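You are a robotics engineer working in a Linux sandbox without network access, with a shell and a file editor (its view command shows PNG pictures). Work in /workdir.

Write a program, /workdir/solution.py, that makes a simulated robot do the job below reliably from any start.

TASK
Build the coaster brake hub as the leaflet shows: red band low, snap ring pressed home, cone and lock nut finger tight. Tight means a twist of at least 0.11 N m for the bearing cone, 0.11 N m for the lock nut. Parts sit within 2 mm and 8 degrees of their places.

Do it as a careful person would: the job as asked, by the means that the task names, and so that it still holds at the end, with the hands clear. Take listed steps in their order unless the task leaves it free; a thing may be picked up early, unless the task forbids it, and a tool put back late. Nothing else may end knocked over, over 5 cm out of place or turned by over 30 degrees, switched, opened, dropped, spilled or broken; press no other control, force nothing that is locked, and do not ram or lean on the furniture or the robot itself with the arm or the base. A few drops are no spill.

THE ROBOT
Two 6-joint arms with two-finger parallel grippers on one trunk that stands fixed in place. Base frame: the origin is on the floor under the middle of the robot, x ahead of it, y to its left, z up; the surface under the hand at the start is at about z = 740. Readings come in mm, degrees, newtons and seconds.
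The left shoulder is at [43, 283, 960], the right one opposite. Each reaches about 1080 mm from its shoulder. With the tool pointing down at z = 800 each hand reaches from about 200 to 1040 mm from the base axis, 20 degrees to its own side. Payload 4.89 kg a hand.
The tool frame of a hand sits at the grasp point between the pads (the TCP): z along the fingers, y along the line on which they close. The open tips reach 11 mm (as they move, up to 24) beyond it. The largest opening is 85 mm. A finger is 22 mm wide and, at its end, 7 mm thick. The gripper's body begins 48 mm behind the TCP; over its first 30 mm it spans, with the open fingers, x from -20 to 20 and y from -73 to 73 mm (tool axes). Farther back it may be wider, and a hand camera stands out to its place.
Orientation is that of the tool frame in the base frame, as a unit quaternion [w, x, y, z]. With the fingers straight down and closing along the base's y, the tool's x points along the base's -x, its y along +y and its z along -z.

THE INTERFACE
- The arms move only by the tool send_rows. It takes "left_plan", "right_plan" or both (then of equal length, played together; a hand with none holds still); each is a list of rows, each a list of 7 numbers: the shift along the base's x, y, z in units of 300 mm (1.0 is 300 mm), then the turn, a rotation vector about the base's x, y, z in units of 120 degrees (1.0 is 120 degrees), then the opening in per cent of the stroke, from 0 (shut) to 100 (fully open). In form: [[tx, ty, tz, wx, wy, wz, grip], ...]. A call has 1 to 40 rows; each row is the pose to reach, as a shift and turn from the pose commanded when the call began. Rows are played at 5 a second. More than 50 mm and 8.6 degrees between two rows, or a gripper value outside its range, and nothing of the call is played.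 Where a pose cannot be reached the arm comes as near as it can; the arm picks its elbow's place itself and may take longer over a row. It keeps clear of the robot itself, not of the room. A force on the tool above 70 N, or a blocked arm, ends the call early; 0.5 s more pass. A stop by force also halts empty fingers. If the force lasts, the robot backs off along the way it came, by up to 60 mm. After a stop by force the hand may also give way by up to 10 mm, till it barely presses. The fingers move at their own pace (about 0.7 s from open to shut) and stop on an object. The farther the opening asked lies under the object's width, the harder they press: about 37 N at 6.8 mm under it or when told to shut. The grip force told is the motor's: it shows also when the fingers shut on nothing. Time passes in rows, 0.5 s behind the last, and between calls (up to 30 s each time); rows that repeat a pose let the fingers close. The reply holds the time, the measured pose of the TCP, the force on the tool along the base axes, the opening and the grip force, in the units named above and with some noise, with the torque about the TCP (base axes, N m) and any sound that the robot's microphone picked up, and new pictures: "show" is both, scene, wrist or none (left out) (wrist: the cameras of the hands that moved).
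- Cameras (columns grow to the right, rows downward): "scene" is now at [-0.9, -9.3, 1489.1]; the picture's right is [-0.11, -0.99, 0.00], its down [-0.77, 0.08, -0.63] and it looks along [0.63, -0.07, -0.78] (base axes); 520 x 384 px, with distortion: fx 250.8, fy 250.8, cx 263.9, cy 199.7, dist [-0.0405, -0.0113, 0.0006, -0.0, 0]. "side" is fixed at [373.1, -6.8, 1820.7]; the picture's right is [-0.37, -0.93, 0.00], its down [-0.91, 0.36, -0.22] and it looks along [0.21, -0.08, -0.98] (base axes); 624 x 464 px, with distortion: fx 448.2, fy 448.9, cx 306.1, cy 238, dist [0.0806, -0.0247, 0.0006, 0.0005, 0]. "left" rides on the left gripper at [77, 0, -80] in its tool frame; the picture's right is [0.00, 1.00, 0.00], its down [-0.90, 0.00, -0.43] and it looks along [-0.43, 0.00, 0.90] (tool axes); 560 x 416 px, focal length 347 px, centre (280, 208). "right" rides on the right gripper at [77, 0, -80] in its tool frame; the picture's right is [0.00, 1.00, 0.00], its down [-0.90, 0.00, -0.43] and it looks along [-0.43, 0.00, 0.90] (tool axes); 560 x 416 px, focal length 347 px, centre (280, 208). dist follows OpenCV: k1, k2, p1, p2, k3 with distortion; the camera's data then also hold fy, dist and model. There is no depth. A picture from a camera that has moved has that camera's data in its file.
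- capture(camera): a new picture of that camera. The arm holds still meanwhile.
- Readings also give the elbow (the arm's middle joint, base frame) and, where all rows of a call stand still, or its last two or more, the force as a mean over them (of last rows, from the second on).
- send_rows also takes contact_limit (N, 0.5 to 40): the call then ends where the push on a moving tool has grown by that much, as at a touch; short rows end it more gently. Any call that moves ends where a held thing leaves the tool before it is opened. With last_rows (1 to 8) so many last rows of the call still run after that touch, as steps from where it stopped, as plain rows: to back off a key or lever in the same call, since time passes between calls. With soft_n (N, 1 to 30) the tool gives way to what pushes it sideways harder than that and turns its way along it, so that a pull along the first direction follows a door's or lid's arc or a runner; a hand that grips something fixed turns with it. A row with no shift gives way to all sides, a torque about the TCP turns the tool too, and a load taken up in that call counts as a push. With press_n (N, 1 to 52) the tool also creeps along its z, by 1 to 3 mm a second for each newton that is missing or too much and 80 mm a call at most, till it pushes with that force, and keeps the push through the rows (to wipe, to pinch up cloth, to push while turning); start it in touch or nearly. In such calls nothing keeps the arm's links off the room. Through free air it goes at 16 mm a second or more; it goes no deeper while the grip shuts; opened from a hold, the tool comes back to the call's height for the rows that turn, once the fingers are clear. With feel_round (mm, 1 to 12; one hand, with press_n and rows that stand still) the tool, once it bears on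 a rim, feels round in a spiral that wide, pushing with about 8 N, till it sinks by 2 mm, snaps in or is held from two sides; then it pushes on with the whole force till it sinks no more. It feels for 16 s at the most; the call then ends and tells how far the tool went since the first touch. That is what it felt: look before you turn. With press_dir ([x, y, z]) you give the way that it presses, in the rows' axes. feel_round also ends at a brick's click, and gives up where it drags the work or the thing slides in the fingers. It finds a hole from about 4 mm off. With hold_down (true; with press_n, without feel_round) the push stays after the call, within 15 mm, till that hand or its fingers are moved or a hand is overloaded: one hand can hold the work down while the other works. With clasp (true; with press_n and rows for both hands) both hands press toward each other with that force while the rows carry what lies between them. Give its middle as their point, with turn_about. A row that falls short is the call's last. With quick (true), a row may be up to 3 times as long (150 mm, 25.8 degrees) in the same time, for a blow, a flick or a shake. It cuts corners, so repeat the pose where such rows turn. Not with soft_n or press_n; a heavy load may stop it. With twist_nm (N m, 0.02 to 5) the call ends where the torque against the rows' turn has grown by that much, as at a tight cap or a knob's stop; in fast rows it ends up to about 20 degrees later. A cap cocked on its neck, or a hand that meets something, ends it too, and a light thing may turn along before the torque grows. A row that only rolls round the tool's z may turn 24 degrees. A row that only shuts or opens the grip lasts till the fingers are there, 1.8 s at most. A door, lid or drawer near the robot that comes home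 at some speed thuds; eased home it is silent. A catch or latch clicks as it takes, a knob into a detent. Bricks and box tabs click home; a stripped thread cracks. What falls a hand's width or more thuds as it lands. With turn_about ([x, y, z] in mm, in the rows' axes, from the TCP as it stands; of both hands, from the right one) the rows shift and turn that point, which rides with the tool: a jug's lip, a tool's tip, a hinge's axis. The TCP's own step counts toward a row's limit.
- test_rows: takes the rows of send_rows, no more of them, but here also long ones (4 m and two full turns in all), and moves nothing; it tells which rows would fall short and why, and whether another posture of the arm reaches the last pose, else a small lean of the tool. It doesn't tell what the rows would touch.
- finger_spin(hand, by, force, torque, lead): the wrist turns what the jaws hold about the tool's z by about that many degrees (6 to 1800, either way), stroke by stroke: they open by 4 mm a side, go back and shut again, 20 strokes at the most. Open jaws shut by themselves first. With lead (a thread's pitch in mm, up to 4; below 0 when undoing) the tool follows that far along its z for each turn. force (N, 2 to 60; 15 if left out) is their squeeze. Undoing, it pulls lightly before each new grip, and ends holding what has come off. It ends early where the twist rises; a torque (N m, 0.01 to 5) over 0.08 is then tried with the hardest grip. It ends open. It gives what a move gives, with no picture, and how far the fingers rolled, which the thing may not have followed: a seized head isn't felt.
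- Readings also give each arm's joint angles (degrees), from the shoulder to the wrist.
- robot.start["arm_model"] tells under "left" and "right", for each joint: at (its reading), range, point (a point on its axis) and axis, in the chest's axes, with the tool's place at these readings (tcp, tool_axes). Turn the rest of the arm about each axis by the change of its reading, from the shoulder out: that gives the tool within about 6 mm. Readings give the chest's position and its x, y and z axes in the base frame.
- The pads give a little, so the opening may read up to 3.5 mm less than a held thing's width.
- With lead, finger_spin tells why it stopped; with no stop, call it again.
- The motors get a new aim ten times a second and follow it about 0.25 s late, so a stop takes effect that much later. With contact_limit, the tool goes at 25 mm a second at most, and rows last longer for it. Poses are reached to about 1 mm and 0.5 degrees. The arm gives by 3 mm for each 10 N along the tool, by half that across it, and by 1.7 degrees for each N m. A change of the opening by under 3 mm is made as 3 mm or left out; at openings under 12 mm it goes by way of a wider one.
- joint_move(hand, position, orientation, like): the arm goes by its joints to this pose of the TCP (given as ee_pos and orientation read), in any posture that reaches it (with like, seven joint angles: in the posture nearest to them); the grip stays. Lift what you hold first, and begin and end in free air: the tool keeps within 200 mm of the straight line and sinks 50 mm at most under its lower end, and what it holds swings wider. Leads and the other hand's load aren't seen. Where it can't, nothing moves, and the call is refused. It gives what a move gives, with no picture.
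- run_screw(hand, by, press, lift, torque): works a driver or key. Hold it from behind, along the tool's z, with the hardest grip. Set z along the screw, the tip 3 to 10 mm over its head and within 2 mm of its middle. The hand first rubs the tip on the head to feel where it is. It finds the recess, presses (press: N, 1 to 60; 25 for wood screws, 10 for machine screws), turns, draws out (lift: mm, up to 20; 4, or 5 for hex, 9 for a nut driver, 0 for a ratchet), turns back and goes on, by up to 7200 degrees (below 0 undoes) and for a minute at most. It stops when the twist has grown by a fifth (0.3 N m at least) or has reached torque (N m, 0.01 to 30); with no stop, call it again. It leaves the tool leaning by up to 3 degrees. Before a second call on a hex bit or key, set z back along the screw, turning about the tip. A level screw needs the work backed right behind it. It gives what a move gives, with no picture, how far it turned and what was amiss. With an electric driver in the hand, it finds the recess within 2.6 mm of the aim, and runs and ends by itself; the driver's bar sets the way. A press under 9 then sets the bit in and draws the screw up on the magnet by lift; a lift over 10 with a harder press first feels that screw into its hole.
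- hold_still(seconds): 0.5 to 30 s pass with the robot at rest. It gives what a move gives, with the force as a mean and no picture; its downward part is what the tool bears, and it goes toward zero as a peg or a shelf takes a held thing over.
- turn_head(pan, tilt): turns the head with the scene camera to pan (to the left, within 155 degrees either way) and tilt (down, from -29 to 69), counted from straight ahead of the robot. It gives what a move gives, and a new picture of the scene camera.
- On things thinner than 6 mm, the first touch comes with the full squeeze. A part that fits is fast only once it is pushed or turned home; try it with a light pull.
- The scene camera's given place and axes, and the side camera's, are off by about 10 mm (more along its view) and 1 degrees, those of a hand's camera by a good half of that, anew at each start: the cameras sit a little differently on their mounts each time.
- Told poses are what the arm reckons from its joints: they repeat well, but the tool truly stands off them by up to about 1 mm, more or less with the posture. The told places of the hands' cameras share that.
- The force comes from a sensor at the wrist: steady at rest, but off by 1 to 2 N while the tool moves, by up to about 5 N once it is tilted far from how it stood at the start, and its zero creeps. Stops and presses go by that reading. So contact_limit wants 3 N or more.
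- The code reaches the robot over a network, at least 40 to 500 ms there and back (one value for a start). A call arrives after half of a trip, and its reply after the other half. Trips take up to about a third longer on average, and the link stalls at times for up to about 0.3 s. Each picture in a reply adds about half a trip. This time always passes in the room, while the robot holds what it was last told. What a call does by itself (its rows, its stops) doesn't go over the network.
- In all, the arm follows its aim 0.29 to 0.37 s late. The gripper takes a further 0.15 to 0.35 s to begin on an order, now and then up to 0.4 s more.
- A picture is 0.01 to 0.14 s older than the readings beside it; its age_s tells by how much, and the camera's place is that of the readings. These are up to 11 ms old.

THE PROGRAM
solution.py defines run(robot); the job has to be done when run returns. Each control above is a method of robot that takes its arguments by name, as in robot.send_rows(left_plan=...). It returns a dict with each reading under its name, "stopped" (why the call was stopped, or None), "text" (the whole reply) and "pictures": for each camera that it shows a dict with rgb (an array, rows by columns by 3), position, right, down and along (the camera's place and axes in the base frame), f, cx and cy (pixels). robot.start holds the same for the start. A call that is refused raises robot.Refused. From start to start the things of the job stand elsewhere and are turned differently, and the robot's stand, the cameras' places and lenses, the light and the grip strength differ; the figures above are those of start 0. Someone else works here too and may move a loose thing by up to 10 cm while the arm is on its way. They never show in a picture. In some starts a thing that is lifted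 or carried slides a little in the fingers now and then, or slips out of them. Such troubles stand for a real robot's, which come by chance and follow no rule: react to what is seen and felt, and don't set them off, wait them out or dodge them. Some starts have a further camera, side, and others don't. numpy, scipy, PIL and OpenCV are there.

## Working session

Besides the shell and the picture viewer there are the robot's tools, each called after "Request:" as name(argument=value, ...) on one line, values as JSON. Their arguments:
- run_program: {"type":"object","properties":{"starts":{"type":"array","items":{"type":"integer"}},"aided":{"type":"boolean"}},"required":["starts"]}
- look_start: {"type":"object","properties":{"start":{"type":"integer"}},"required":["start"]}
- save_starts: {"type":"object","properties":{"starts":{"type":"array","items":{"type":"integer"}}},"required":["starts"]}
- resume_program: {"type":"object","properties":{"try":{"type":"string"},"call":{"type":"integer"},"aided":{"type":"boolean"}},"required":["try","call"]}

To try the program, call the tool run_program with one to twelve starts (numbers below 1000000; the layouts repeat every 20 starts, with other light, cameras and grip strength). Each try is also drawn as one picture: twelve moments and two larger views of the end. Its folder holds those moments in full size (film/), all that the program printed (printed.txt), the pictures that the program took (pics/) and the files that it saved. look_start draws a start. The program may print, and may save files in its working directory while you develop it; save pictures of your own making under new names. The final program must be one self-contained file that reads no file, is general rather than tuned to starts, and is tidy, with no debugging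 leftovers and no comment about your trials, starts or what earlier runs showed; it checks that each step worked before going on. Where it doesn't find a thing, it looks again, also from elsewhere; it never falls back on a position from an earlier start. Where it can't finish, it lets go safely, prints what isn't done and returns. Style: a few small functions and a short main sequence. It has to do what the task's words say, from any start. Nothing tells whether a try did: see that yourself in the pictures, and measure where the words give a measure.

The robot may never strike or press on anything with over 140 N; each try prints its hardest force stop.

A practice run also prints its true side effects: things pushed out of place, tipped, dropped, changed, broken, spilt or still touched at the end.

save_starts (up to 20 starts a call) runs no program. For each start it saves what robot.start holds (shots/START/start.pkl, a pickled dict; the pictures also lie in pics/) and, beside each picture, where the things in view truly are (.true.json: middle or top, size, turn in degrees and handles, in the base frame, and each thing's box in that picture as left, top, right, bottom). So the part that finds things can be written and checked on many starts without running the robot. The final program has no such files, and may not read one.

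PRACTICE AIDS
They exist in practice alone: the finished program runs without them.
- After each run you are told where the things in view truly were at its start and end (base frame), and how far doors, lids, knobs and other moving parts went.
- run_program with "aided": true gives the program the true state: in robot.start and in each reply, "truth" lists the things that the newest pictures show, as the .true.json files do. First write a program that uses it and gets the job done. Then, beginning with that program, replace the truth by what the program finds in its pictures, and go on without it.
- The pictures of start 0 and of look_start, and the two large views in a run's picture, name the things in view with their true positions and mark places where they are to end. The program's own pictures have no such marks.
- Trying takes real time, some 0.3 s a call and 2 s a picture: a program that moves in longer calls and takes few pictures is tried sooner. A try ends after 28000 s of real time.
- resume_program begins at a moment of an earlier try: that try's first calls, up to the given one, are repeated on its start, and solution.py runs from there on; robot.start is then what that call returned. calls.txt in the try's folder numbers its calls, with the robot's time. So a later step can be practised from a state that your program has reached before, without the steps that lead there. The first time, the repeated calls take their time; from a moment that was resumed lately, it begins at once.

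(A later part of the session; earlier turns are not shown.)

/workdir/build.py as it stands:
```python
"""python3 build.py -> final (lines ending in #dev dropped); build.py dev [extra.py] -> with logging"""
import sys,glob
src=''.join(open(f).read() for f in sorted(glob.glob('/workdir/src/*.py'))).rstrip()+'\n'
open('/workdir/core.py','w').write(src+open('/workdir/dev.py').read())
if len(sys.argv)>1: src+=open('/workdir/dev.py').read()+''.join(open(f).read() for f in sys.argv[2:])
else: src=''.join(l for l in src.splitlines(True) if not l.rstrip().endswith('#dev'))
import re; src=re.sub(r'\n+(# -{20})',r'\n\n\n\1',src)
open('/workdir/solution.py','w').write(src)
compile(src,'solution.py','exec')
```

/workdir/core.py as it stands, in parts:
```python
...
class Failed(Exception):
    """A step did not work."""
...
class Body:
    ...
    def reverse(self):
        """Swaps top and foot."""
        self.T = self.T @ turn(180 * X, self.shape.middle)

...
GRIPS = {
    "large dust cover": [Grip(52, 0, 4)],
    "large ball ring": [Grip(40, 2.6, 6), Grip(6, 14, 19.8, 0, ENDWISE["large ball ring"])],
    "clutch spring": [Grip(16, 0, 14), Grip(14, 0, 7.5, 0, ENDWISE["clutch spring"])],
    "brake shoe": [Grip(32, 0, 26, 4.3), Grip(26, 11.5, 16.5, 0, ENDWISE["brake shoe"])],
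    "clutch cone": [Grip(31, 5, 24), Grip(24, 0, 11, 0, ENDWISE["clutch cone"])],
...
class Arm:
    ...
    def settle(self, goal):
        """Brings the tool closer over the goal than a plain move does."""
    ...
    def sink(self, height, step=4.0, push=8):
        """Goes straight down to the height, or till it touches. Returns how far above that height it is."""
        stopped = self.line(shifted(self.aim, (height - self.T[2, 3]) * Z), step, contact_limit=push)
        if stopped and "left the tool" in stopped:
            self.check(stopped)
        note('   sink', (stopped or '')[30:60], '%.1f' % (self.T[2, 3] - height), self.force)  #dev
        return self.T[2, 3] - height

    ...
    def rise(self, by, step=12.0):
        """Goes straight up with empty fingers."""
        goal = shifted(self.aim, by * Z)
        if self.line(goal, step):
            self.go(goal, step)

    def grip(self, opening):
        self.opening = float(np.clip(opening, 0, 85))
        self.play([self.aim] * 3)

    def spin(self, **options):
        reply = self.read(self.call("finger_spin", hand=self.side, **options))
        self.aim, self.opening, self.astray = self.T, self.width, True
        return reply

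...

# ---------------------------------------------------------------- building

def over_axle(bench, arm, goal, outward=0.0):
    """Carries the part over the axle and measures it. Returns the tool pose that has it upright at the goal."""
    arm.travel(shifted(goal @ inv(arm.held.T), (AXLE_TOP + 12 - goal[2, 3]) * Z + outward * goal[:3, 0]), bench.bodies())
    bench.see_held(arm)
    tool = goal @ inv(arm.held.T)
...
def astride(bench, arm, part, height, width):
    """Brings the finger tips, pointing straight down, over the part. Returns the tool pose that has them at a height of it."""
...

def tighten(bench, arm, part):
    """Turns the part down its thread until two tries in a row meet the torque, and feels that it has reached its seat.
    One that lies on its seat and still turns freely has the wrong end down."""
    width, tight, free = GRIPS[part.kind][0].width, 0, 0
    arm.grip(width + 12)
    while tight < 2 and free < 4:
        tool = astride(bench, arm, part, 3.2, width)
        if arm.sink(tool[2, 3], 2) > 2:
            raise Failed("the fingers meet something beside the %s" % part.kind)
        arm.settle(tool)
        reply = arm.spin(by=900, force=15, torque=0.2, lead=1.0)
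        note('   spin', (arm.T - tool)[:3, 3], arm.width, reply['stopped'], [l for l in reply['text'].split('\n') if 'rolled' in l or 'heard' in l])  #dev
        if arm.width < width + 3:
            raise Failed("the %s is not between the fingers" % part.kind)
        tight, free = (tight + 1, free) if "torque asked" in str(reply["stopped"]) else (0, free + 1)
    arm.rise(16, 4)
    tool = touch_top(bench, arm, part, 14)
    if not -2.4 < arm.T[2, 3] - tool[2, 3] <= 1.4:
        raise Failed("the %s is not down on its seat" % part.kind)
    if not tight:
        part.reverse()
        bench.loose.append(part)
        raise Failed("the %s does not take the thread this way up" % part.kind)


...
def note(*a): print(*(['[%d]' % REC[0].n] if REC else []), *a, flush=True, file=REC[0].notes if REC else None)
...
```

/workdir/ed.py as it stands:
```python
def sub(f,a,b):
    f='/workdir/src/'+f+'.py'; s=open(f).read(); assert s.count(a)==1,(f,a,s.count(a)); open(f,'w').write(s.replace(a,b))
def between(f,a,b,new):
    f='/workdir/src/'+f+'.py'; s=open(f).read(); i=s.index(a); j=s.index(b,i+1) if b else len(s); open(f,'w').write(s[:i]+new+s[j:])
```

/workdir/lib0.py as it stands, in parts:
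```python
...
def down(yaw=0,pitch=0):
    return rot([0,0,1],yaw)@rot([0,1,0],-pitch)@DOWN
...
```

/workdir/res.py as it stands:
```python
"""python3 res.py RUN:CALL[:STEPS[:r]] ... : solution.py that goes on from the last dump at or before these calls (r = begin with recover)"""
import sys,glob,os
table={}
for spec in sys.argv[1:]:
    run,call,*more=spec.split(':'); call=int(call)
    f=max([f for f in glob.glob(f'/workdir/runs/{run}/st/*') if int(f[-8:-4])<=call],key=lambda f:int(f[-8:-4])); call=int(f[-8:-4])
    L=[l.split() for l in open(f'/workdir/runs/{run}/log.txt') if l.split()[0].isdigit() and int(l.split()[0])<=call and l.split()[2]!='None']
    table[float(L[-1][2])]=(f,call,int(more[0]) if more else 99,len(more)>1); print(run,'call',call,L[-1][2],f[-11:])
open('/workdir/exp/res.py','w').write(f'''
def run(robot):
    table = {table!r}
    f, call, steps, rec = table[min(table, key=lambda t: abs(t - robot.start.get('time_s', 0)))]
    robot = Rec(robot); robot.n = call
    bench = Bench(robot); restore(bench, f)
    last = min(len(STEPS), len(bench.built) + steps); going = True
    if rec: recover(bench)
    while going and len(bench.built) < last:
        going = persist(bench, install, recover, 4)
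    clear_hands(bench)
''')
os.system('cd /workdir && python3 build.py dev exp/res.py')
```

```bash
cd /workdir && cat src/g_bench.py && cat src/b_kit.py
```

```text
# ---------------------------------------------------------------- looking and fetching

# Hand poses from which an arm sees its side of the table: x, y, yaw (both mirrored for the right arm) and pitch.
OVERVIEW = [(440, 430, 0, -10), (420, 120, 0, -12), (590, 50, 20, -12), (600, 230, 85, -5), (560, 300, -30, 20),
            (600, 330, -90, 0), (640, 490, -15, -15), (800, 420, 10, -15), (790, 230, -50, -5), (740, 80, 15, -8)]
BAND_PITCHES = (22, 34)  # from these the camera sees past the flange onto the shell's band
AXLE_TOP = TABLE + SHAPES["fixture"].high[2]


def view_pose(target, distance, yaw, pitch):
    """The hand pose that has the target a little above the middle of its picture."""
    T = hand_pose((0, 0, 0), yaw, pitch)
    camera = T @ CAMERA @ turn(4 * X)
    return shifted(T, target - distance * camera[:3, 2] - camera[:3, 3])


def at_rest(kind, T):
    """How a part ends up that is let go in a pose: one that leans stands up, and a shoe on its side rolls onto its back."""
    if abs(T[2, 2]) > 0.9:
        return turn(rotvec(swing(T[:3, 2], T[2, 2] * Z)), T[:3, 3]) @ T
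    roll = rotvec(swing(T[:3, 0], -Z)) * (kind == "brake shoe")
    return shifted(turn(roll, T[:3, 3]) @ T, np.cross(np.radians(roll), SHAPES[kind].high[0] * Z))


class Bench:
    """The two arms, and what is known about the things in front of them."""

    def __init__(self, robot):
        self.arms = [Arm(robot, side) for side in ("left", "right")]
        self.furniture, self.loose, self.built = [], [], []
        self.fixture = self.table = None

    def bodies(self, but=None):
        return [body for body in self.furniture + self.loose + self.built if body is not but]

    def park(self, but=None):
        for arm in self.arms:
            home = hand_pose((380, 560 * arm.sign, 1100), 0)
            if arm is not but and np.linalg.norm(arm.aim - home) > 5:
                arm.travel(home, self.bodies())

    def overview(self, arm):
        """Pictures of the arm's side of the table, from another height than the last time."""
        self.park(but=arm)
        views, height = [], next(arm.heights)
        for x, y, yaw, pitch in OVERVIEW:
            goal = hand_pose((x, y * arm.sign, height), yaw * arm.sign, pitch)
            if arm.room([goal], self.bodies())[0] > 10:
                arm.travel(goal, self.bodies())
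                if arm.opening < 85:
                    arm.grip(85)
                views.append(arm.photo())
        return views

    def look(self, arm, target, count=2, distance=190, pitches=(-25, -10, 5, 20), yaws=range(-120, 121, 30)):
        """Pictures of a place from directions that differ, with nothing in between."""
        self.park(but=arm)
        bodies, views = self.bodies(), []
        poses = [view_pose(target, distance + back, yaw, pitch) for back in (0, 35, 80) for pitch in pitches for yaw in yaws]
        gaps = np.minimum(arm.room(poses, bodies), arm.room(poses, bodies, 70))
        poses = [T for T, gap in zip(poses, gaps) if gap > 10 and T[2, 3] > 850]
        eyes = np.array([(T @ CAMERA)[:3, 3] for T in poses]).reshape(-1, 3)
        around = target + np.c_[polar(12, np.arange(0, 360, 60)), np.zeros(6)]
        others = [body for body in bodies if min(body.distance(target[None])[0], np.linalg.norm(body.middle - target)) > 12]
        hidden = np.array([sum(body.hides(around, eye).mean() for body in others) for eye in eyes])
        for _ in range(count):
            spread = np.min([angle(eyes - target, view.eye - target) for view in views] or [-angle(eyes - target, Z) / 2], 0)
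            effort = np.array([np.linalg.norm(rotvec(T @ inv(arm.aim))) for T in poses])
            merit = 1.5 * np.minimum(spread, 30) - effort / 6 - np.linalg.norm(eyes - target, axis=1) / 4 - 60 * hidden
            merit -= 50 * (bool(views) & (spread < 10))
            goal = next((poses[k] for k in np.argsort(-merit)[:8] if arm.route(poses[k], bodies)), None)
            if goal is None:
                raise OutOfSight("the %s arm finds no place to look from" % arm.side)
            arm.travel(goal, bodies)
            views.append(arm.photo())
        return views

    def survey(self):
        """Calibrates the cameras, finds everything, and brings both arms to agree on where the axle is."""
        views = []
        for arm in self.arms:
            views.append(self.overview(arm))
            calibrate(arm, views[-1])
        self.table = find_table(views[0] + views[1])
        self.furniture, self.loose = find_furniture(views[0] + views[1], self.table), []
        self.fixture = self.furniture[2]
        self.take_stock(views[0] + views[1])
        for arm, far in zip(self.arms[::-1], views[::-1]):
            near = self.look(arm, self.fixture.T[:3, 3] + 80 * Z, 5, 170, (-20, 0, 20))
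            calibrate(arm, far + near)
            seen = Body("fixture", self.fixture.T)
            if fit(seen, near, freedom([3, 3, 3], [0, 0, 1]), self.loose) < 0.25:
                raise Failed("the axle is not to be seen clearly")
            off = (self.fixture.T - seen.T)[:3, 3] * [1, 1, 0]
            arm.bias, arm.aim, arm.T = arm.bias + off, shifted(arm.aim, off), shifted(arm.T, off)
            note(arm.side, 0, arm.mount); note('  fixture', seen.T[:3, 3], 'bias', arm.bias)  #dev

    def lacking(self):
        """The kinds of the parts that are neither built in nor known to lie somewhere, the largest first."""
        kinds = [step.kind for step in STEPS[len(self.built):]]
        for part in self.loose:
            kinds.remove(part.kind)
        return sorted(kinds, key=lambda kind: -SHAPES[kind].radius)

    def take_stock(self, views):
        """Finds the parts that are not built in yet: where they were last seen, on their seats, or anywhere."""
        self.loose = [part for part in self.loose if not missing(part, views, self.bodies(but=part))]
        for board in self.furniture[:2]:
            for kind, seat, _ in SEATS[board.kind]:
                part = Body(kind, board.T @ pose(seat))
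                if kind in self.lacking() and evidence(part, views, self.bodies())[1] > 0.25:
                    self.loose.append(part)
                note('  seat', kind, np.array(evidence(part, views, self.bodies(but=part))))  #dev
        for kind in self.lacking():
            part, merit = search(kind, views, self.bodies(), self.table)[0]
            if merit > 0.9:
                self.loose.append(part)
            note('  found', kind, '%.2f' % merit, *((part.middle, 'tilt %.0f' % angle(part.T[:3, 2], Z)) if part else ()))  #dev

    def look_closer(self, kind, views):
        """Goes to see the places where the views may show a part that has not been found."""
        for part, merit in search(kind, views, self.bodies(), self.table)[:3]:
            if merit > 0.3 and kind in self.lacking():
                try:
                    near = self.look(self.nearer_arm(part.middle), part.middle, 3)
                except OutOfSight:
                    continue
                seen, merit = recognise(kind, near, part.middle, self.bodies(), 14)
                note('  closer %.2f' % merit, part.middle, seen and seen.middle)  #dev
                if merit > 0.85:
                    self.loose.append(seen)

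    def on_axle(self, part):
        return np.linalg.norm((part.middle - self.fixture.T[:3, 3])[:2]) < 18

    def lose(self, part):
        self.loose.remove(part)
        raise Failed("the %s is no longer where it was" % part.kind)

    def nearer_arm(self, point):
        return self.arms[0] if point[1] > 30 else self.arms[1]

    def inspect(self, part):
        """Takes a close look at a part and its neighbours."""
        views = self.look(self.nearer_arm(part.middle), part.middle)
        if part.kind == "hub shell":
            views += self.look(self.nearer_arm(part.middle), part.middle, 1, pitches=BAND_PITCHES)
        found, merit = recognise(part.kind, views, part.middle, self.bodies(but=part), guess=part.T)
        if 0.4 < merit < 1.1:
            views += self.look(self.nearer_arm(found.middle), found.middle, 3, 220)
            found, merit = recognise(part.kind, views, found.middle, self.bodies(but=part), 24, part.T)
        found and note('  inspect %.2f' % merit, found.middle, found.middle - part.middle, 'tilt %.1f' % angle(found.T[:3, 2], Z), 'yaw %.0f' % heading(found.T[:3, 0]), ['%.2f/%d' % (m, angle(b.T[:3, 2], Z)) for b, m in found.alts[1:5]])  #dev
        if merit < 0.85:
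            self.lose(part)
        part.T = found.T
        if part.kind == "hub sprocket":
            fit_spin(part, views, self.bodies(but=part), SPINS[part.kind])
        for other in self.loose:
            neighbour = other is not part and np.linalg.norm(other.middle - part.middle) < 130
            if neighbour and missing(other, views, self.bodies(but=other)):
                self.lose(other)

    def free_pedestals(self, kind):
        spots = [apply(self.furniture[0].T, seat) for name, seat, _ in SEATS["ring board"] if name == kind]
        return [spot for spot in spots if all(part.distance(spot[None])[0] > 40 for part in self.loose)]

    def free_spots(self, near, least_x):
        """Places on the table or a board with much room around them."""
        spots = ground(GRID[::13, ::13][(self.table[::13, ::13] > 70)], self.furniture)
        spots = spots[(spots[:, 0] > least_x) & (spots[:, 0] < 780) & (abs(spots[:, 1]) < 480)]
        rims = spots[:, None] + np.c_[polar(40, np.arange(0, 360, 30)), np.zeros(12)]
        spots = spots[(ground(rims, self.furniture)[..., 2] == spots[:, 2:]).all(1)]
        board = self.furniture[1]
        room = np.min([body.distance(spots) for body in self.bodies(but=board)]
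                      + [peg.distance(apply(inv(board.T), spots)) for peg in board.shape.layers[1:]], 0)
        merit, chosen = np.where(room > 35, np.minimum(room, 110) - np.linalg.norm(spots - near, axis=1) / 10, -999), []
        while len(chosen) < 4 and merit.max() > -999:
            chosen.append(spots[merit.argmax()])
            merit[np.linalg.norm(spots - chosen[-1], axis=1) < 90] = -999
        return chosen

    def placings(self, part, turns, least_x=370):
        """The poses in which a part, turned in one of the given ways, bears on a free spot or, if upright, on its pedestal."""
        pedestals = self.free_pedestals(part.kind) if all(T[2, 2] > 0.9 for T in turns) else []
        return [shifted(T, spot - apply(T, part.shape.middle) * [1, 1, 0] - apply(T, part.shape.points)[:, 2].min() * Z)
                for spot in pedestals + self.free_spots(part.middle, least_x) for T in turns]

    def way_to_stand(self, part):
        """A way to stand a part up on a free spot or else to lay it down there so that this can be done next; or None."""
        spins = [turn(a * Z) for a in ((0, 180) if part.kind == "brake shoe" else range(0, 360, 15))]
        yaws = [turn(a * Z) for a in range(0, 360, 30)]
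        if part.kind == "brake shoe" and part.T[2, 0] > 0.5:
            lying = [yaw @ turn(90 * Y) @ turn(roll * Z) for yaw in yaws for roll in (-76, 76, -52, 52)]
        elif part.T[2, 2] < -0.5:
            lying = [yaw @ turn(90 * Y) @ spin for yaw in yaws[3:10] for spin in spins]
        else:
            lying = [yaw @ turn(-heading(part.T[:3, 2]) * Z) @ pose(axes=unspun(part)[:3, :3])
                     for yaw in yaws[5:8] if part.T[2, 2] < 0.7]
        leaning, lying = [yaw @ turn(13 * Y) @ spin for yaw in yaws for spin in spins], self.placings(part, lying, 520)
        for goals in (self.placings(part, yaws), self.placings(part, leaning), lying, [shifted(T, 4 * Z) for T in lying]):
            way = goals and plan(self.arms, part, goals, self.bodies(but=part))
            if way:
                return way
        return None

    def drag(self, part):
        """Draws a part into the open with the shut finger tips, pressing lightly on its top."""
        found = plan_drag(self.arms, part, self.bodies(but=part))
        if not found:
            self.loose.remove(part)
            raise Failed("the %s can be neither gripped nor moved" % part.kind)
        arm, tool, shift = found
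        note('  drag', arm.side, tool[:3, 3], 'tilt %.0f yaw %.0f' % (angle(tool[:3, 2], -Z), heading(-tool[:3, 0])), shift)  #dev
        self.park(but=arm)
        arm.grip(0)
        arm.tried.append(tool)
        arm.travel(shifted(tool, 30 * Z), self.bodies())
        if arm.sink(tool[2, 3] + 5) > 2:
            raise Failed("the fingers meet something above the %s" % part.kind)
        arm.sink(max(tool[2, 3] - 5, tool[2, 3] - 2 * (part.middle[2] - part.lowest) + 0.5), 0.7, 4)
        start = arm.T
        arm.line(shifted(arm.aim, shift), 3, press_n=4, press_dir=[0, 0, -1])
        note('  dragged', (arm.T - start)[:3, 3], arm.reply['stopped'])  #dev
        part.T = shifted(part.T, (arm.T - start)[:3, 3] * [1, 1, 0])
        arm.rise(40)

    def pick(self, part, way):
        arm, grasp, others = way.arm, way.grasp, self.bodies(but=part)
        note('  plan', arm.side, 'pitch', grasp.pitch, 'width', grasp.width, 'held', way.held[:3, 3], 'yaws %.0f %.0f' % (heading(-(way.start @ inv(way.held))[:3, 0]), heading(-(way.goal @ inv(way.held))[:3, 0])), 'tilts %.0f %.0f' % tuple(angle((T @ inv(way.held))[:3, 2], -Z) for T in (way.start, way.goal)), way.goal[:3, 3])  #dev
        self.park(but=arm)
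        arm.grip(grasp.span + 9)
        arm.overhang, part.T = grasp.span - grasp.width, way.start
        arm.tried += [way.start @ inv(way.held), way.goal @ inv(way.held)]
        arm.travel(shifted(part.T @ inv(way.held), 40 * Z), self.bodies())
        view = arm.photo()
        if fit(part, [view], freedom([0.7, 0.7, 0], [0, 0, 1]), others, (5, 3, 2, 1.5)) < 0.2 and missing(part, [view], others):
            arm.tried.pop()
            self.lose(part)
        note('  hover', (part.T - way.start)[:3, 3])  #dev
        goal = part.T @ inv(way.held)
        arm.go(shifted(goal, 25 * Z))
        if arm.sink(goal[2, 3] + 3) > 1.5 or arm.sink(goal[2, 3] - 0.2, 0.8, 5) > 1.7:
            raise Failed("the fingers meet something beside the %s" % part.kind)
        at = arm.T
        arm.grip(grasp.width - 8)
        note('  grip', arm.width, (at - goal)[:3, 3], arm.force)  #dev
        if abs(arm.width - grasp.width) > 3.5:
            raise Failed("the %s is not between the fingers" % part.kind)
        arm.held = Body(part.kind, inv(at) @ part.T)
        arm.held.T = shifted(arm.held.T, (way.held - arm.held.T)[1, 3] * Y)
        self.loose.remove(part)
        self.lift(arm, 40)

    def lift(self, arm, least):
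        """Raises the held part: right off the axle if it is on that, else clear of what stands beside it."""
        part = Body(arm.held.kind, arm.aim @ arm.held.T)
        if self.on_axle(part):
            least = max(AXLE_TOP + 12 - part.lowest, least)
        else:
            shift = way_out(arm, self.bodies())
            if shift.any():
                note('  way out', shift)  #dev
                arm.check(arm.play([shifted(arm.aim, s * shift + 2.5 * Z) for s in (0, 0, 0.3, 0.6, 1, 1)], contact_limit=25))
        arm.check(arm.line(shifted(arm.aim, least * Z), 5, contact_limit=25))

    def see_held(self, arm):
        """Measures how the part sits between the fingers now: as it was taken, unless it has clearly slid."""
        view = arm.photo()
        axes, start = view.tool[:3, :3], view.tool @ arm.held.T
        pivot, best = apply(view.tool, (tip_reach(arm.width) - 4) * Z), Body(arm.held.kind, start)
        top = fit(best, [view], freedom([1, 1, 0.15], [0.5, 0.5, 0.5]), (), (5, 3, 2, 1.5)) + 0.17
        first = top - 0.17; alt = 0  #dev
        toothed = arm.held.kind == "hub sprocket"
        for x, z, lean, spin in itertools.product((0, -3, 3), (0, 3, 6), (0, -9, 9), (0, -4, 4) if toothed else (0,)):
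            part = Body(arm.held.kind, pose(axes @ [x, 0, z]) @ turn(lean * axes[:, 1], pivot) @ start @ turn(spin * Z))
            share = fit(part, [view], freedom([1, 0.5, 1], [2, 2, 2] if toothed else [0.3, 2, 0.3], axes))
            alt = max(alt, share)  #dev
            if share > top:
                top, best = share, part
        note('  in hand %.2f (slid %.2f)' % (first, alt), (best.T - start)[:3, 3] @ axes, rotvec(best.T @ inv(start)) @ axes, 'width', arm.width, 'SLID' * int(alt > first + 0.17), true_held(arm, view, best))  #dev
        arm.held.T = inv(view.tool) @ best.T

    def let_go(self, arm):
        """Opens the fingers and draws them up."""
        arm.held = None
        arm.grip(arm.width + arm.overhang + 8)
        arm.rise(15, 4)
        arm.rise(25)

    def set_down(self, arm, goal):
        arm.travel(shifted(goal @ inv(arm.held.T), 25 * Z), self.bodies())
        self.see_held(arm)
        tool = goal @ inv(arm.held.T)
        arm.go(shifted(tool, 6 * Z), 10)
        arm.sink(tool[2, 3] - 2, 1, 4)
        self.loose.append(Body(arm.held.kind, at_rest(arm.held.kind, goal)))
        self.let_go(arm)

    def put_aside(self, arm):
        """Lifts the held part clear and puts it on a free spot, the way up that it is held."""
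        self.lift(arm, 5)
        part = Body(arm.held.kind, arm.aim @ arm.held.T)
        goals = np.array(self.placings(part, [turn(a * Z) @ pose(axes=part.T[:3, :3]) for a in range(0, 360, 30)]))
        if not len(goals):
            raise Failed("there is no room to put the %s down" % part.kind)
        tools = pose(2 * Z) @ goals @ inv(arm.held.T)
        merits = rate(arm, tools, self.bodies(), arm.width, arm.width + arm.overhang, 2)
        best = next((k for k in np.argsort(-merits)[:8] if arm.route(shifted(tools[k], 23 * Z), self.bodies())), 0)
        self.set_down(arm, goals[best])

    def rearrange(self, part):
        """One move toward having the part stand upright in the open."""
        way = self.way_to_stand(part)
        if way:
            self.pick(part, way)
            self.set_down(way.arm, way.goal)
            del way.arm.tried[-2:]
        elif self.on_axle(part):
            raise Failed("the %s cannot be taken off the axle" % part.kind)
        else:
            self.drag(part)

    def fetch(self, kind, goals):
        """Takes up a part of that kind so that it can go to one of the goals, freeing it or standing it up first if need be."""
        for _ in range(7):
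            parts = [part for part in self.loose if part.kind == kind]
            if not parts:
                raise Failed("no %s is to be seen" % kind)
            part = max(parts, key=lambda part: part.T[2, 2] + 3 * self.on_axle(part))
            if not self.on_axle(part):
                self.inspect(part)
            way = plan(self.arms, part, goals, self.bodies(but=part), 45) if part.T[2, 2] > 0.9 else None
            if way:
                self.pick(part, way)
                return way
            self.rearrange(part)
        raise Failed("the %s does not stay upright" % kind)

# ---------------------------------------------------------------- the kit

def notched(radius, depth, width):
    """A round outline that steps in by depth at three places."""
    half, inner = (np.degrees(np.arcsin(width / 2 / r)) for r in (radius, radius - depth))
    return np.concatenate([np.r_[polar(radius - depth, np.array([a - inner, a + inner])),
                                 polar(radius, np.linspace(a + half, a + 120 - half, 18))] for a in (0, 120, 240)])


def toothed():
    tooth = ((31.0, -1.6), (31.0, 1.6), (26.8, 5.4), (25.5, 10.0), (25.5, 15.7), (26.8, 20.3))
    return np.array([polar(r, a + k) for k in np.arange(14) * 360 / 14 for r, a in tooth])


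# The parts that have a seat on a board: where that is in the board's frame, and the radius of its pedestal.
SEATS = {
    "ring board": [("hub sprocket", (87.5, 12.5, 24), 20), ("large dust cover", (87.5, -82.5, 22), 17.3),
                   ("small dust cover", (-87.5, 7.5, 22), 19.7), ("large ball ring", (-2.5, -82.5, 22), 16),
                   ("large ball ring", (2.5, 87.5, 22), 16), ("small ball ring", (-2.5, 7.5, 22), 9),
                   ("snap ring", (-87.5, -82.5, 22), 18.5)],
    "parts board": [("lock nut", (65, -87.5, 18), 7.5)],
}
PEDESTALS = {board: [(12, at[2], circle(radius, at[:2])) for _, at, radius in seats] for board, seats in SEATS.items()}
NOTCHES, TABS = notched(17.1, 2.4, 6.8), notched(17.6, 2.6, 5)
SHOE_ARC = np.linspace(-75, 75, 26)
ARM_OUTLINE = [(15, -12.7), (88, -7), (94, 0), (88, 7), (15, 12.7)]
SHAPES = {
    "fixture": Shape((0, 6, rectangle(-60, 60, -35, 35)), (6, 30, rectangle(-22, 22, -18, 18)), (30, 34, 22),
                     (30, 34, ARM_OUTLINE, circle(3, (82.5, 0))), (34, 43.5, 13.5), (43.5, 56, 11), (56, 155.3, 4.75),
                     *[(6, 7.5, circle(5, (x, y))) for x in (-47.5, 47.5) for y in (-23, 23)], spacing=3),
    "ring board": Shape((0, 12, rectangle(-127.5, 127.5, -122.5, 122.5)), *PEDESTALS["ring board"], spacing=8),
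    "parts board": Shape((0, 12, rectangle(-110, 110, -122.5, 122.5)), *PEDESTALS["parts board"],
                         (12, 22, circle(7.5, (-75, -2.5))),
                         *[(12, 28, circle(4.2, at)) for at in ((-52, 83), (-75, -87.5), (-5, -87.5))], spacing=8),
    "leaflet": Shape((-210, 210, [(0, 0), (165, 0), (152, 264)]), spacing=10),
    "large dust cover": Shape((0, 4, 26, 14.3)),
    "large ball ring": Shape((0, 6, 15, 14), (2.4, 3.6, 19.8, 14)),
    "clutch spring": Shape((0, 14, 7.5, 5.9), spacing=1.5),
    "brake shoe": Shape((0, 26, np.r_[polar(16.5, SHOE_ARC), polar(11.5, SHOE_ARC[::-1])]), spacing=1.5),
    "clutch cone": Shape((0, 4, 11, 8.85), (4, 24, 15.3, 8.85)),
    "hub shell": Shape((0, 4, 23.4, 20.5), (4, 9, 23.4, 17), (9, 11.5, 29, 17), (11.5, 58.5, 21.5, 17), (58.5, 61, 29, 17),
                       (61, 66, 23.4, 17), (66, 70, 23.4, 20.5), spacing=3, painted=[(circle(21.5), z) for z in (22, 28)]),
    "driver": Shape((0, 16, 8.2, 5.5), (16, 20, 10.8, 5.5), (20, 26.7, 13, 5.5), (26.7, 29.5, 20.5, 5.5),
                    (29.5, 37, NOTCHES, 5.5), (37, 40, NOTCHES, 12.2)),
    "small dust cover": Shape((0, 3, 24, 17.7)),
    "hub sprocket": Shape((0, 3, toothed(), TABS)),
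    "snap ring": Shape((0, 3.5, 21, 17.5)),
    "small ball ring": Shape((0, 5, 7.8, 7), (2, 3, 11.5, 7), spacing=1.5),
    "bearing cone": Shape((0, 11, 12, 5.15), spacing=1.5),
    "lock nut": Shape((0, 8, polar(10.97, np.arange(0, 360, 60.0)), 5.15), spacing=1.5),
}
KEYS = {"driver": Shape(spacing=0.7, painted=[(NOTCHES, 40)]), "hub sprocket": Shape(spacing=0.7, painted=[(TABS, 3)])}

# A line along which the pads may bear on a part: the width there, its lowest and highest z, its x, and its frame.
Grip = collections.namedtuple("Grip", "width low high x frame", defaults=(0, np.eye(4)))
ENDWISE = {kind: pose(shape.middle[2] * Z, np.array([Y, Z, X]).T) for kind, shape in SHAPES.items()}
GRIPS = {
    "large dust cover": [Grip(52, 0, 4)],
    "large ball ring": [Grip(40, 2.6, 6), Grip(6, 14, 19.8, 0, ENDWISE["large ball ring"])],
    "clutch spring": [Grip(16, 0, 14), Grip(14, 0, 7.5, 0, ENDWISE["clutch spring"])],
    "brake shoe": [Grip(32, 0, 26, 4.3), Grip(26, 11.5, 16.5, 0, ENDWISE["brake shoe"])],
    "clutch cone": [Grip(31, 5, 24), Grip(24, 0, 11, 0, ENDWISE["clutch cone"])],
    "hub shell": [Grip(47, 61, 70), Grip(43, 15, 55), Grip(70, 10, 23.4, 0, ENDWISE["hub shell"])],
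    "driver": [Grip(34, 30, 39), Grip(16.4, 0, 16), Grip(40.5, 0, 8.2, 0, ENDWISE["driver"])],
    "small dust cover": [Grip(48, 0, 3)],
    "hub sprocket": [Grip(61, 0, 3)],
    "snap ring": [Grip(42, 0, 3.5)],
    "small ball ring": [Grip(23, 1, 4), Grip(5, 7, 11.5, 0, ENDWISE["small ball ring"])],
    "bearing cone": [Grip(24, 0, 11), Grip(11, 0, 12, 0, ENDWISE["bearing cone"])],
    "lock nut": [Grip(19, 0, 8), Grip(22, 0, 8, 0, turn(30 * Z)), Grip(8, 5.2, 9.5, 0, ENDWISE["lock nut"])],
}
SPINS = {"brake shoe": [0], "hub sprocket": np.arange(14) * 360 / 14, "lock nut": np.arange(0, 360, 60)}
PHASES = {"lock nut": (0, 20, 40), "hub sprocket": (0, 9, 17)}

# The parts whose two ends look different, and the tilts at which a part may lie or lean.
TWO_FACED = ("clutch cone", "hub shell", "driver")
LYING = {kind: [90] for kind in SHAPES} | {"clutch cone": [90, 180], "hub shell": [90, 180], "driver": [65, 180]}
LEANING = {kind: [15, 35] if shape.high[2] < 0.5 * shape.high[0] else [15] for kind, shape in SHAPES.items()}
GROUND = ("ring board", "parts board", "fixture")
METALS = {"brake shoe": "copper", "clutch spring": "brass", "driver": "brass", "snap ring": "brass"}
# Per material: middles and spreads of log(red / green), log(blue / green) and log(green), all against the table's paint.
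COLOURS = {
    "table": [((0, 0, 0), (0.035, 0.03, 0.35)), ((-0.04, -0.02, -0.7), (0.05, 0.05, 0.35)),
              ((0.13, -0.02, 0.1), (0.1, 0.03, 0.25))],
    "wood": [((0.29, -0.1, 0.3), (0.035, 0.035, 0.3)), ((0.33, -0.18, -0.25), (0.04, 0.06, 0.3))],
    "steel": [((0.16, 0.19, -0.2), (0.05, 0.07, 0.8)), ((0.06, 0.1, -1.7), (0.12, 0.14, 0.45)),
              ((0.65, 0.08, -0.4), (0.25, 0.08, 0.5))],
    "brass": [((0.35, -0.58, -0.1), (0.07, 0.22, 0.6))],
    "copper": [((0.6, -0.37, -0.5), (0.11, 0.17, 0.55))],
}
```

```bash
cd /workdir && grep -n "spin" runs/067_start96/notes.txt | tail -20; tail -30 runs/067_start96/notes.txt; grep -n "finger_spin" runs/067_start96/log.txt | tail -5; cat dev.py | head -70
```

```text
72:[650]    spin [-0.08 -0.49 -2.72] 38.0 None ['fingers rolled: 900.0']
75:[654]    spin [-0.38 -0.29 -1.32] 37.7 the twist at the wrist rose to the torque asked for ['fingers rolled: 534.0']
78:[662]    spin [ 0.32 -0.09  0.48] 36.9 the twist at the wrist rose to the torque asked for ['fingers rolled: 1.0']
95:[703]    spin [-0.38 -0.09  1.73] 29.1 None ['fingers rolled: 900.0']
98:[711]    spin [-0.38 -0.59 -0.27] 29.1 None ['fingers rolled: 900.0']
101:[716]    spin [ 0.12 -0.29  0.33] 29.1 None ['fingers rolled: 900.0']
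104:[720]    spin [-0.08  0.51  5.53] 9.6 the grip shut on nothing ['fingers rolled: 870.0']
120:[784]    spin [-0.33 -0.44  4.63] 9.1 the grip shut on nothing ['fingers rolled: 680.0']
136:[846]    spin [ 0.47 -0.34  4.73] 9.1 the grip shut on nothing ['fingers rolled: 350.0']
[777]     net 0.74
[777]   seat hub sprocket [6.4 0. ]
[777]   seat large dust cover [ 5.77 -0.  ]
[777]   seat small dust cover [4.41 0.  ]
[777]   seat large ball ring [5. 0.]
[777]   seat large ball ring [6.76 0.  ]
[777]   seat small ball ring [5.39 0.  ]
[777]   seat snap ring [3.   0.02]
[777]   seat lock nut [7. 0.]
[777] STEP 14 lock nut t=1954
[781]    sink  -0.1 [-0.5 -0.9  0.8]
[783]    settle 0.5 [-0.23 -0.44  0.23]
[784]    spin [-0.33 -0.44  4.63] 9.1 the grip shut on nothing ['fingers rolled: 680.0']
[784] TROUBLE the lock nut is not between the fingers
[838]   seated 0.75 [0.75 0.55 0.41 0.67 0.47] [ 0.24 -0.   -0.02] [-0.29  0.03  3.08] [([600.0, 40.0, 881.0], 124.0, 180, [877.0, 885.0])]
[838]     through 0.10 [0.17 0.08]
[838]     net 0.70
[838]   seat hub sprocket [6.97 0.  ]
[838]   seat large dust cover [4.82 0.  ]
[838]   seat small dust cover [3.68 0.  ]
[838]   seat large ball ring [5. 0.]
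[838]   seat large ball ring [6.21 0.  ]
[838]   seat small ball ring [4.43 0.  ]
[838]   seat snap ring [3.   0.02]
[838]   seat lock nut [6. 0.]
[838] STEP 14 lock nut t=2120
[842]    sink  -0.2 [-0.5 -0.6 -0.4]
[845]    settle 0.55 [0.17 0.36 0.13]
[846]    spin [ 0.47 -0.34  4.73] 9.1 the grip shut on nothing ['fingers rolled: 350.0']
[846] TROUBLE the lock nut is not between the fingers
224:711 548 1717.8 finger_spin {'hand': 'right', 'by': 900, 'force': 15, 'torque': 0.2, 'lead': 1.0} [600.2, 39.6, 905.0] 29.1 [-0.7, 0.1, 0.3] [-0.02, -0.13, 0.03] fingers rolled: 900.0 | strokes: 7
229:716 596 1783.8 finger_spin {'hand': 'right', 'by': 900, 'force': 15, 'torque': 0.2, 'lead': 1.0} [600.7, 39.9, 905.6] 29.1 [-0.9, 0.0, 0.3] [0.0, -0.14, 0.04] fingers rolled: 900.0 | strokes: 7
233:720 646 1853.0 finger_spin {'hand': 'right', 'by': 900, 'force': 15, 'torque': 0.2, 'lead': 1.0} [600.5, 40.7, 910.8] 9.6 [0.0, 0.1, 0.1] [0.24, 0.06, 0.01] fingers rolled: 870.0 | strokes: 6 | stopped: the grip shut on nothing
296:784 755 2025.0 finger_spin {'hand': 'left', 'by': 900, 'force': 15, 'torque': 0.2, 'lead': 1.0} [599.8, 39.8, 909.9] 9.1 [-0.9, -0.2, 0.2] [-0.11, -0.05, 0.24] fingers rolled: 680.0 | strokes: 5 | stopped: the grip shut on nothing
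357:846 848 2170.4 finger_spin {'hand': 'left', 'by': 900, 'force': 15, 'torque': 0.2, 'lead': 1.0} [600.6, 39.9, 910.0] 9.1 [-0.4, -1.8, -0.6] [0.0, -0.1, 0.01] fingers rolled: 350.0 | strokes: 3 | stopped: the grip shut on nothing

# ---------------------------------------------------------------- dev only
import pickle, time, os, sys
np.set_printoptions(precision=2, suppress=True, linewidth=160)
REC = []
def note(*a): print(*(['[%d]' % REC[0].n] if REC else []), *a, flush=True, file=REC[0].notes if REC else None)
class Rec:
    def __init__(s, robot):
        s.robot, s.start, s.Refused, s.n, s.last = robot, robot.start, robot.Refused, 0, robot.start
        s.log = open('log.txt', 'w'); s.notes = open('notes.txt', 'w'); s.t0 = time.time(); REC.append(s)
    def __getattr__(s, name):
        def call(**kw):
            r = getattr(s.robot, name)(**kw); s.n += 1
            side = kw.get('hand') or kw.get('camera') or ('left' if 'left_plan' in kw else 'right')
            if 'left_ee_pos' in r: s.last = r
            a = {k: (len(v) if k.endswith('_plan') else v) for k, v in kw.items()}
            extra = [l for l in r['text'].split('\n') if not l.startswith(('left_', 'right_', 'chest', 'head', 'time_s', 'left joints', 'right joints'))]
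            print(s.n, '%.0f' % (time.time() - s.t0), r.get('time_s'), name, a, *[r.get(side + k) for k in ('_ee_pos', '_width', '_contact_force', '_moment')], ' | '.join(extra)[:600], file=s.log, flush=True)
            if name == 'capture':
                s.__dict__['truth'] = r.get('truth')
                pic = dict(r['pictures'][kw['camera']]); pic.update(side=side, width=s.last.get(side + '_width'), truth=r.get('truth'), n=s.n)
                pic['rgb'] = cv2.imencode('.png', pic['rgb'][..., ::-1])[1]
                os.makedirs('pk', exist_ok=True); pickle.dump(pic, open('pk/%04d.pkl' % s.n, 'wb'))
            return r
        return call
def true_state(bench, part):
    ts = bench.arms[0].robot.robot.capture(camera='scene').get('truth') if bench.arms[0].robot.start.get('truth') else None
    if ts is not None: bench.arms[0].robot.n += 1
    return [(t['centre'], t['yaw'], t['tilt'], t['foot_top_z']) for t in ts or [] if t['name'] == part.kind and np.linalg.norm(t['centre'] - part.middle) < 60]
def dump(bench, tag):
    d = dict(bench.__dict__); os.makedirs('st', exist_ok=True)
    d['arms'] = [{k: v for k, v in a.__dict__.items() if k not in ('robot', 'reply', 'held', 'heights')} for a in bench.arms]
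    for k in ('furniture', 'loose', 'built'): d[k] = [(b.kind, b.T) for b in d[k]]
    d['fixture'] = bench.fixture.T
    pickle.dump(d, open('st/%s_%04d.pkl' % (tag, REC[0].n), 'wb'))
def restore(bench, f):
    d = pickle.load(open(f, 'rb'))
    for a, x in zip(bench.arms, d.pop('arms')): a.__dict__.update(x)
    for k in ('furniture', 'loose', 'built'): d[k] = [Body(*b) for b in d[k]]
    d['fixture'] = next(b for b in d['furniture'] if b.kind == 'fixture')
    bench.__dict__.update(d)
def true_held(arm, view, part):
    return [(np.array(t['centre']) - part.middle, t['tilt']) for t in getattr(arm.robot, 'truth', None) or [] if t['name'] == part.kind and np.linalg.norm(t['centre'] - part.middle) < 30]
```

```bash
cd /workdir && cat > e13c.py <<'EOF'
from ed import *
between('h_job', 'def tighten(', '    arm.rise(16, 4)\n', '''def tighten(bench, arm, part):
    """Turns the part down its thread until two tries in a row meet the torque, and feels that it has reached its seat.
    One that lies on its seat and still turns freely has the wrong end down."""
    width, tight, rolled = GRIPS[part.kind][0].width, 0, 0.0
    for _ in range(9):
        arm.grip(width + 12)
        tool = astride(bench, arm, part, 3.2, width)
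        if arm.sink(tool[2, 3], 2) > 2:
            raise Failed("the fingers meet something beside the %s" % part.kind)
        arm.settle(tool)
        reply = arm.spin(by=900, force=15, torque=0.2, lead=1.0)
        note('   spin', (arm.T - tool)[:3, 3], arm.width, reply['stopped'], [k for k in reply if not k.startswith(('left', 'right'))], reply.get('fingers rolled'))  #dev
        tight = tight + 1 if "torque asked" in str(reply["stopped"]) else 0
        rolled += reply["fingers rolled"]
        if tight == 2 or not tight and rolled > FREE_ROLL:
            break
    arm.grip(width + 12)
''')
sub('h_job', '''    if not tight:
        part.reverse()
        bench.loose.append(part)
        raise Failed("the %s does not take the thread this way up" % part.kind)
''', '''    if not tight and rolled > FREE_ROLL:
        part.reverse()
        bench.loose.append(part)
        raise Failed("the %s does not take the thread this way up" % part.kind)
    if tight < 2:
        raise Failed("the %s does not get tight" % part.kind)
''')
sub('h_job', '''# ---------------------------------------------------------------- building

''', '''# ---------------------------------------------------------------- building

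FREE_ROLL = 3400  # degrees: clearly more than the cone or the nut needs to run down its thread


''')
EOF
python3 e13c.py && python3 res.py 067_start96:676
```

```text
067_start96 call 676 1535.1 14_0676.pkl
```

Request:
resume_program(try="067_start96", call=676, aided=true)

```text
start 96: the program ran to its end; ended at 2373 s after 233 calls; force stops 0; side effects: none; picture: runs/068_start96/film.png
truly, at the start (base frame, mm): large dust cover middle [449.0, 279.0, 764.0], turned -104.0 degrees; large ball ring middle [471.0, 366.0, 765.0], turned -104.0 degrees; clutch spring middle [830.0, -275.0, 747.0], turned 9.0 degrees; brake shoe middle [518.0, 95.0, 753.0], turned -61.0 degrees; brake shoe middle [825.0, -133.0, 747.0], turned -77.0 degrees; clutch cone middle [610.0, 0.0, 758.0], turned -152.0 degrees; hub shell middle [786.0, 25.0, 775.0], turned 61.0 degrees; large ball ring middle [634.0, 320.0, 765.0], turned -104.0 degrees; driver middle [633.0, -259.0, 772.0], turned -147.0 degrees; small dust cover middle [579.0, 427.0, 763.0], turned -104.0 degrees; hub sprocket middle [541.0, 256.0, 765.0], turned -104.0 degrees; small ball ring middle [558.0, 344.0, 764.0], turned -104.0 degrees; snap ring middle [492.0, 449.0, 764.0], turned -104.0 degrees; bearing cone middle [491.0, -173.0, 745.0], turned 180.0 degrees; lock nut middle [574.0, -243.0, 762.0], turned -96.0 degrees; hub parts board middle [667.0, -187.0, 754.0], turned -96.0 degrees
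truly, at the end (base frame, mm): large dust cover middle [600.0, 40.0, 776.0], turned -151.0 degrees; hub shell middle [601.0, 40.0, 813.0], turned 49.0 degrees; driver middle [601.0, 40.0, 844.0], turned -108.0 degrees; small dust cover middle [601.0, 40.0, 855.0], turned -115.0 degrees; hub sprocket middle [601.0, 39.0, 858.0], turned -109.0 degrees; small ball ring middle [600.0, 40.0, 863.0], turned -152.0 degrees; snap ring middle [739.0, 54.0, 742.0], turned -53.0 degrees; bearing cone middle [600.0, 40.0, 872.0], turned -165.0 degrees; lock nut middle [600.0, 40.0, 882.0], turned 150.0 degrees; ring board middle [550.0, 344.0, 753.0], turned -104.0 degrees
Trouble: the lock nut does not take the thread this way up.
```

```bash
cd /workdir && cat exp/flip.py; sed -n 1,60p runs/067_start96/notes.txt | cut -c1-200; echo ......; grep -n "spin\|TROUBLE\|plan\|STEP\|top" runs/068_start96/notes.txt | cut -c1-260
```

```text
def h_flip(bench, kind):
    part = next(p for p in bench.loose if p.kind == kind); bench.inspect(part)
    for tilt, up in ((118, 2), (110, 3), (104, 3)):
        turns = [turn(a * Z) @ turn(tilt * Y) @ turn(s * Z) for a in range(0, 360, 30) for s in range(0, 360, 30)]
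        way = plan(bench.arms, part, [shifted(T, up * Z) for T in bench.placings(part, turns, 450)], bench.bodies(but=part))
        if way: break
    bench.pick(part, way); bench.set_down(way.arm, way.goal); part = bench.loose[-1]
    at = part.middle - 0.5 * part.shape.high[0] * unit(-part.T[:3, 2] * [1, 1, 0])
    part.T = pose(ground(at, bench.furniture))
    note('FLIPPED', kind, tilt, true_state(bench, part))

def run(robot):
    import glob
    f = glob.glob('/workdir/runs/062_start96/st/11_*')[0]
    robot = Rec(robot); robot.n = int(f[-8:-4])
    bench = Bench(robot); restore(bench, f)
    for kind in ('snap ring', 'small ball ring', 'lock nut'):
        persist(bench, lambda b: h_flip(b, kind), free_hands, 1)
    going = True
    while going and len(bench.built) < len(STEPS):
        going = persist(bench, install, recover, 3)
    persist(bench, clear_hands, let_all_go, 3)
[489]   inspect 1.44 [490.55 448.55 763.75] [-0.86 -0.07  0.  ] tilt 0.0 yaw -104 ['1.25/0', '0.95/14', '0.93/15', '0.93/2']
[489]   plan left pitch -64 width 42 held [-1.8   0.   19.64] yaws 76 -60 tilts 64 54 [747.78  40.65 762.14]
[492]   hover [0.09 0.21 0.  ]
[494]    sink  -0.2 [ 1.   1.6 -3.9]
[495]    sink  0.2 [ 1.   2.4 -3.6]
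[496]   grip 42.4 [-0.1  -0.55 -0.03] [ 0.92  2.38 -3.5 ]
[500]   in hand 0.53 (slid 0.57) [-0.72 -0.01  1.17] [ 0.01 -0.13 -0.  ] width 42.4  [(array([-0.54,  0.63, -0.85]), 118)]
[502]    sink  0.3 [ 1.   0.5 -0.5]
[506] FLIPPED snap ring 118 [([740.0, 56.0, 742.0], -60.0, 180, [740.0, 743.0])]
[510]   inspect 1.43 [558.04 343.69 764.5 ] [ 0.18 -0.46  0.  ] tilt 0.0 yaw -104 ['1.24/0', '0.96/30', '0.89/31', '0.88/1']
[510]   plan left pitch 52 width 23 held [ 1.97  0.   22.22] yaws -104 60 tilts 52 66 [745.9  313.09 753.53]
[513]   hover [-0.47 -1.19  0.  ]
[515]    sink  0.3 [ 0.6  1.3 -3. ]
[516]    sink  -0.2 [ 0.5  1.8 -2.5]
[517]   grip 22.9 [-0.22  0.44 -0.43] [ 0.29  1.37 -2.22]
[520]   in hand 0.63 (slid 0.63) [ 0.04 -0.02  0.08] [ 0.    0.09 -0.  ] width 22.9  [(array([-0.14,  0.79,  1.11]), 118)]
[522]    sink  0.3 [ 1.4  1.4 -3.5]
[526] FLIPPED small ball ring 118 [([752.0, 323.0, 742.0], -120.0, 180, [740.0, 745.0])]
[531]   inspect 1.63 [ 573.21 -242.92  762.  ] [-0.37  0.02  0.  ] tilt 0.0 yaw -67 ['1.63/0', '1.43/0', '1.42/0', '1.41/0']
[531]   plan right pitch 52 width 19 held [ 5.12  0.   24.87] yaws 113 -30 tilts 52 66 [ 549.02 -424.28  755.44]
[534]   hover [ 0.1  -0.12  0.  ]
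[536]    sink  0.4 [0.2 0.2 2.3]
[537]    sink  -0.6 [0.4 0.6 2. ]
[538]   grip 18.7 [-0.87  0.29 -0.75] [0.39 0.48 2.04]
[541]   in hand 0.79 (slid 0.94) [0.12 0.04 0.26] [-0.   -0.08  0.  ] width 18.7  [(array([0.21, 0.26, 0.84]), 118)]
[544]    sink  0.8 [1.1 1.  3.3]
[548] FLIPPED lock nut 118 []
[548] STEP 11 snap ring t=1172
[553]   inspect 1.21 [739.81  55.72 741.75] [-1.92  4.65  0.  ] tilt 0.0 yaw -1 ['1.02/5', '0.99/8', '0.86/13', '0.78/0']
[553]   plan left pitch 0 width 42 held [ 0.    0.   22.76] yaws -16 -30 tilts 0 0 [600.07  39.58 861.8 ]
[556]   hover [ 0.09 -0.2   0.  ]
[558]    sink  0.4 [ 0.4 -0.8  0.7]
[559]    sink  -0.1 [-0.4 -0.5  0.3]
[560]   grip 42.1 [-0.5   0.53 -0.26] [-0.21 -0.27  0.49]
[563]   in hand 0.44 (slid 0.57) [-0.64 -0.08 -0.03] [-0.04 -0.09 -0.  ] width 42.1  []
[565]    sink  -0.2 [ 0.1 -0.4  0.3]
[572]    settle 0.8 [0.45 0.89 4.83]
[573]    sink  0.5 [ 0.  -0.8  0.7]
[579]    sink  -0.4 [ 0.2 -0.6  0.4]
[584]    settle 0.6 [-0.23 -0.54  9.61]
[585]    sink  the force on the tool changed 4.1 [ 0.3 -0.7  1.5]
[585]    top 0.6
[586]    press 15 [600.74  38.64 886.6 ] [-0.18 -0.37 13.68] 34.1 False
[587]    press 30 [601.04  38.74 885.3 ] [-3.    0.56 27.88] 34.3 True
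[590] STEP 12 small ball ring t=1255
[595]   inspect 1.36 [751.84 322.69 742.5 ] [1.98 2.72 0.  ] tilt 0.0 yaw -1 ['1.33/0', '1.05/9', '1.04/10', '1.02/9']
[595]   plan left pitch 0 width 23 held [ 0.    0.   25.18] yaws -1 -30 tilts 0 0 [600.07  39.58 863.4 ]
[598]   hover [-0.31  0.11  0.  ]
[600]    sink  0.3 [-0.8 -0.8  1.1]
[601]    sink  0.6 [-0.8 -0.6  0.7]
[602]   grip 22.9 [ 0.11 -0.15  0.42] [-0.8  -0.87  0.78]
[605]   in hand 0.57 (slid 0.54) [ 0.28  0.36 -0.  ] [-0.01 -0.03 -0.  ] width 22.9  []
[607]    sink  0.3 [ 0.  -0.8  1. ]
[609]    settle 0.5 [ 0.42 -0.26  4.3 ]
[610]    sink  1.0 [-0.3 -1.1  2.2]
[615]    sink  -0.0 [-0.4 -1.   0.5]
[620]    settle 0.6 [-0.43  0.26 10.  ]
[621]    sink  the force on the tool changed 2.8 [-0.5 -1.   1. ]
[621]    top -0.7
[624] STEP 13 bearing cone t=1321
......
1:[676] STEP 14 lock nut t=1533
3:[681]   plan right pitch 0 width 19 held [ 0.    0.   27.37] yaws -31 30 tilts 0 0 [600.07  39.58 885.  ]
13:[708]    spin [ 0.12 -0.19 -0.17] 29.1 None ['stopped', 'text', 'time_s', 'chest position', 'chest axes', 'head pan, tilt', 'fingers rolled', 'strokes', 'truth', 'pictures'] 900.0
16:[712]    spin [-0.58 -0.59 -0.27] 29.1 None ['stopped', 'text', 'time_s', 'chest position', 'chest axes', 'head pan, tilt', 'fingers rolled', 'strokes', 'truth', 'pictures'] 900.0
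19:[721]    spin [0.12 0.11 0.33] 29.1 None ['stopped', 'text', 'time_s', 'chest position', 'chest axes', 'head pan, tilt', 'fingers rolled', 'strokes', 'truth', 'pictures'] 900.0
22:[726]    spin [-0.58 -0.29  0.43] 29.1 None ['stopped', 'text', 'time_s', 'chest position', 'chest axes', 'head pan, tilt', 'fingers rolled', 'strokes', 'truth', 'pictures'] 900.0
26:[733]    top -0.6
27:[733] TROUBLE the lock nut does not take the thread this way up
36:[791] STEP 14 lock nut t=1977
37:[791]   plan right pitch -135 width 19 held [ 4.67  0.   20.04] yaws 30 -0 tilts 45 45 [ 673.   -347.83  754.71]
45:[820]   plan right pitch -64 width 22 held [-11.1    0.    24.49] yaws 0 -30 tilts 26 64 [ 473.9  -464.83  740.  ]
53:[841]   plan right pitch 0 width 19 held [ 0.    0.   27.37] yaws 3 0 tilts 0 0 [600.07  39.58 885.  ]
63:[865]    spin [-0.28 -0.39 -1.37] 29.1 None ['stopped', 'text', 'time_s', 'chest position', 'chest axes', 'head pan, tilt', 'fingers rolled', 'strokes', 'truth', 'pictures'] 900.0
66:[874]    spin [-0.88 -0.59 -2.07] 29.1 None ['stopped', 'text', 'time_s', 'chest position', 'chest axes', 'head pan, tilt', 'fingers rolled', 'strokes', 'truth', 'pictures'] 900.0
69:[883]    spin [-0.18 -0.99 -1.37] 29.1 the twist at the wrist rose to the torque asked for ['stopped', 'text', 'time_s', 'chest position', 'chest axes', 'head pan, tilt', 'fingers rolled', 'strokes', 'truth', 'pictures'] 350.0
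72:[888]    spin [ 0.22 -0.39  0.33] 29.1 the twist at the wrist rose to the torque asked for ['stopped', 'text', 'time_s', 'chest position', 'chest axes', 'head pan, tilt', 'fingers rolled', 'strokes', 'truth', 'pictures'] 1.0
76:[900]    top -0.4
```

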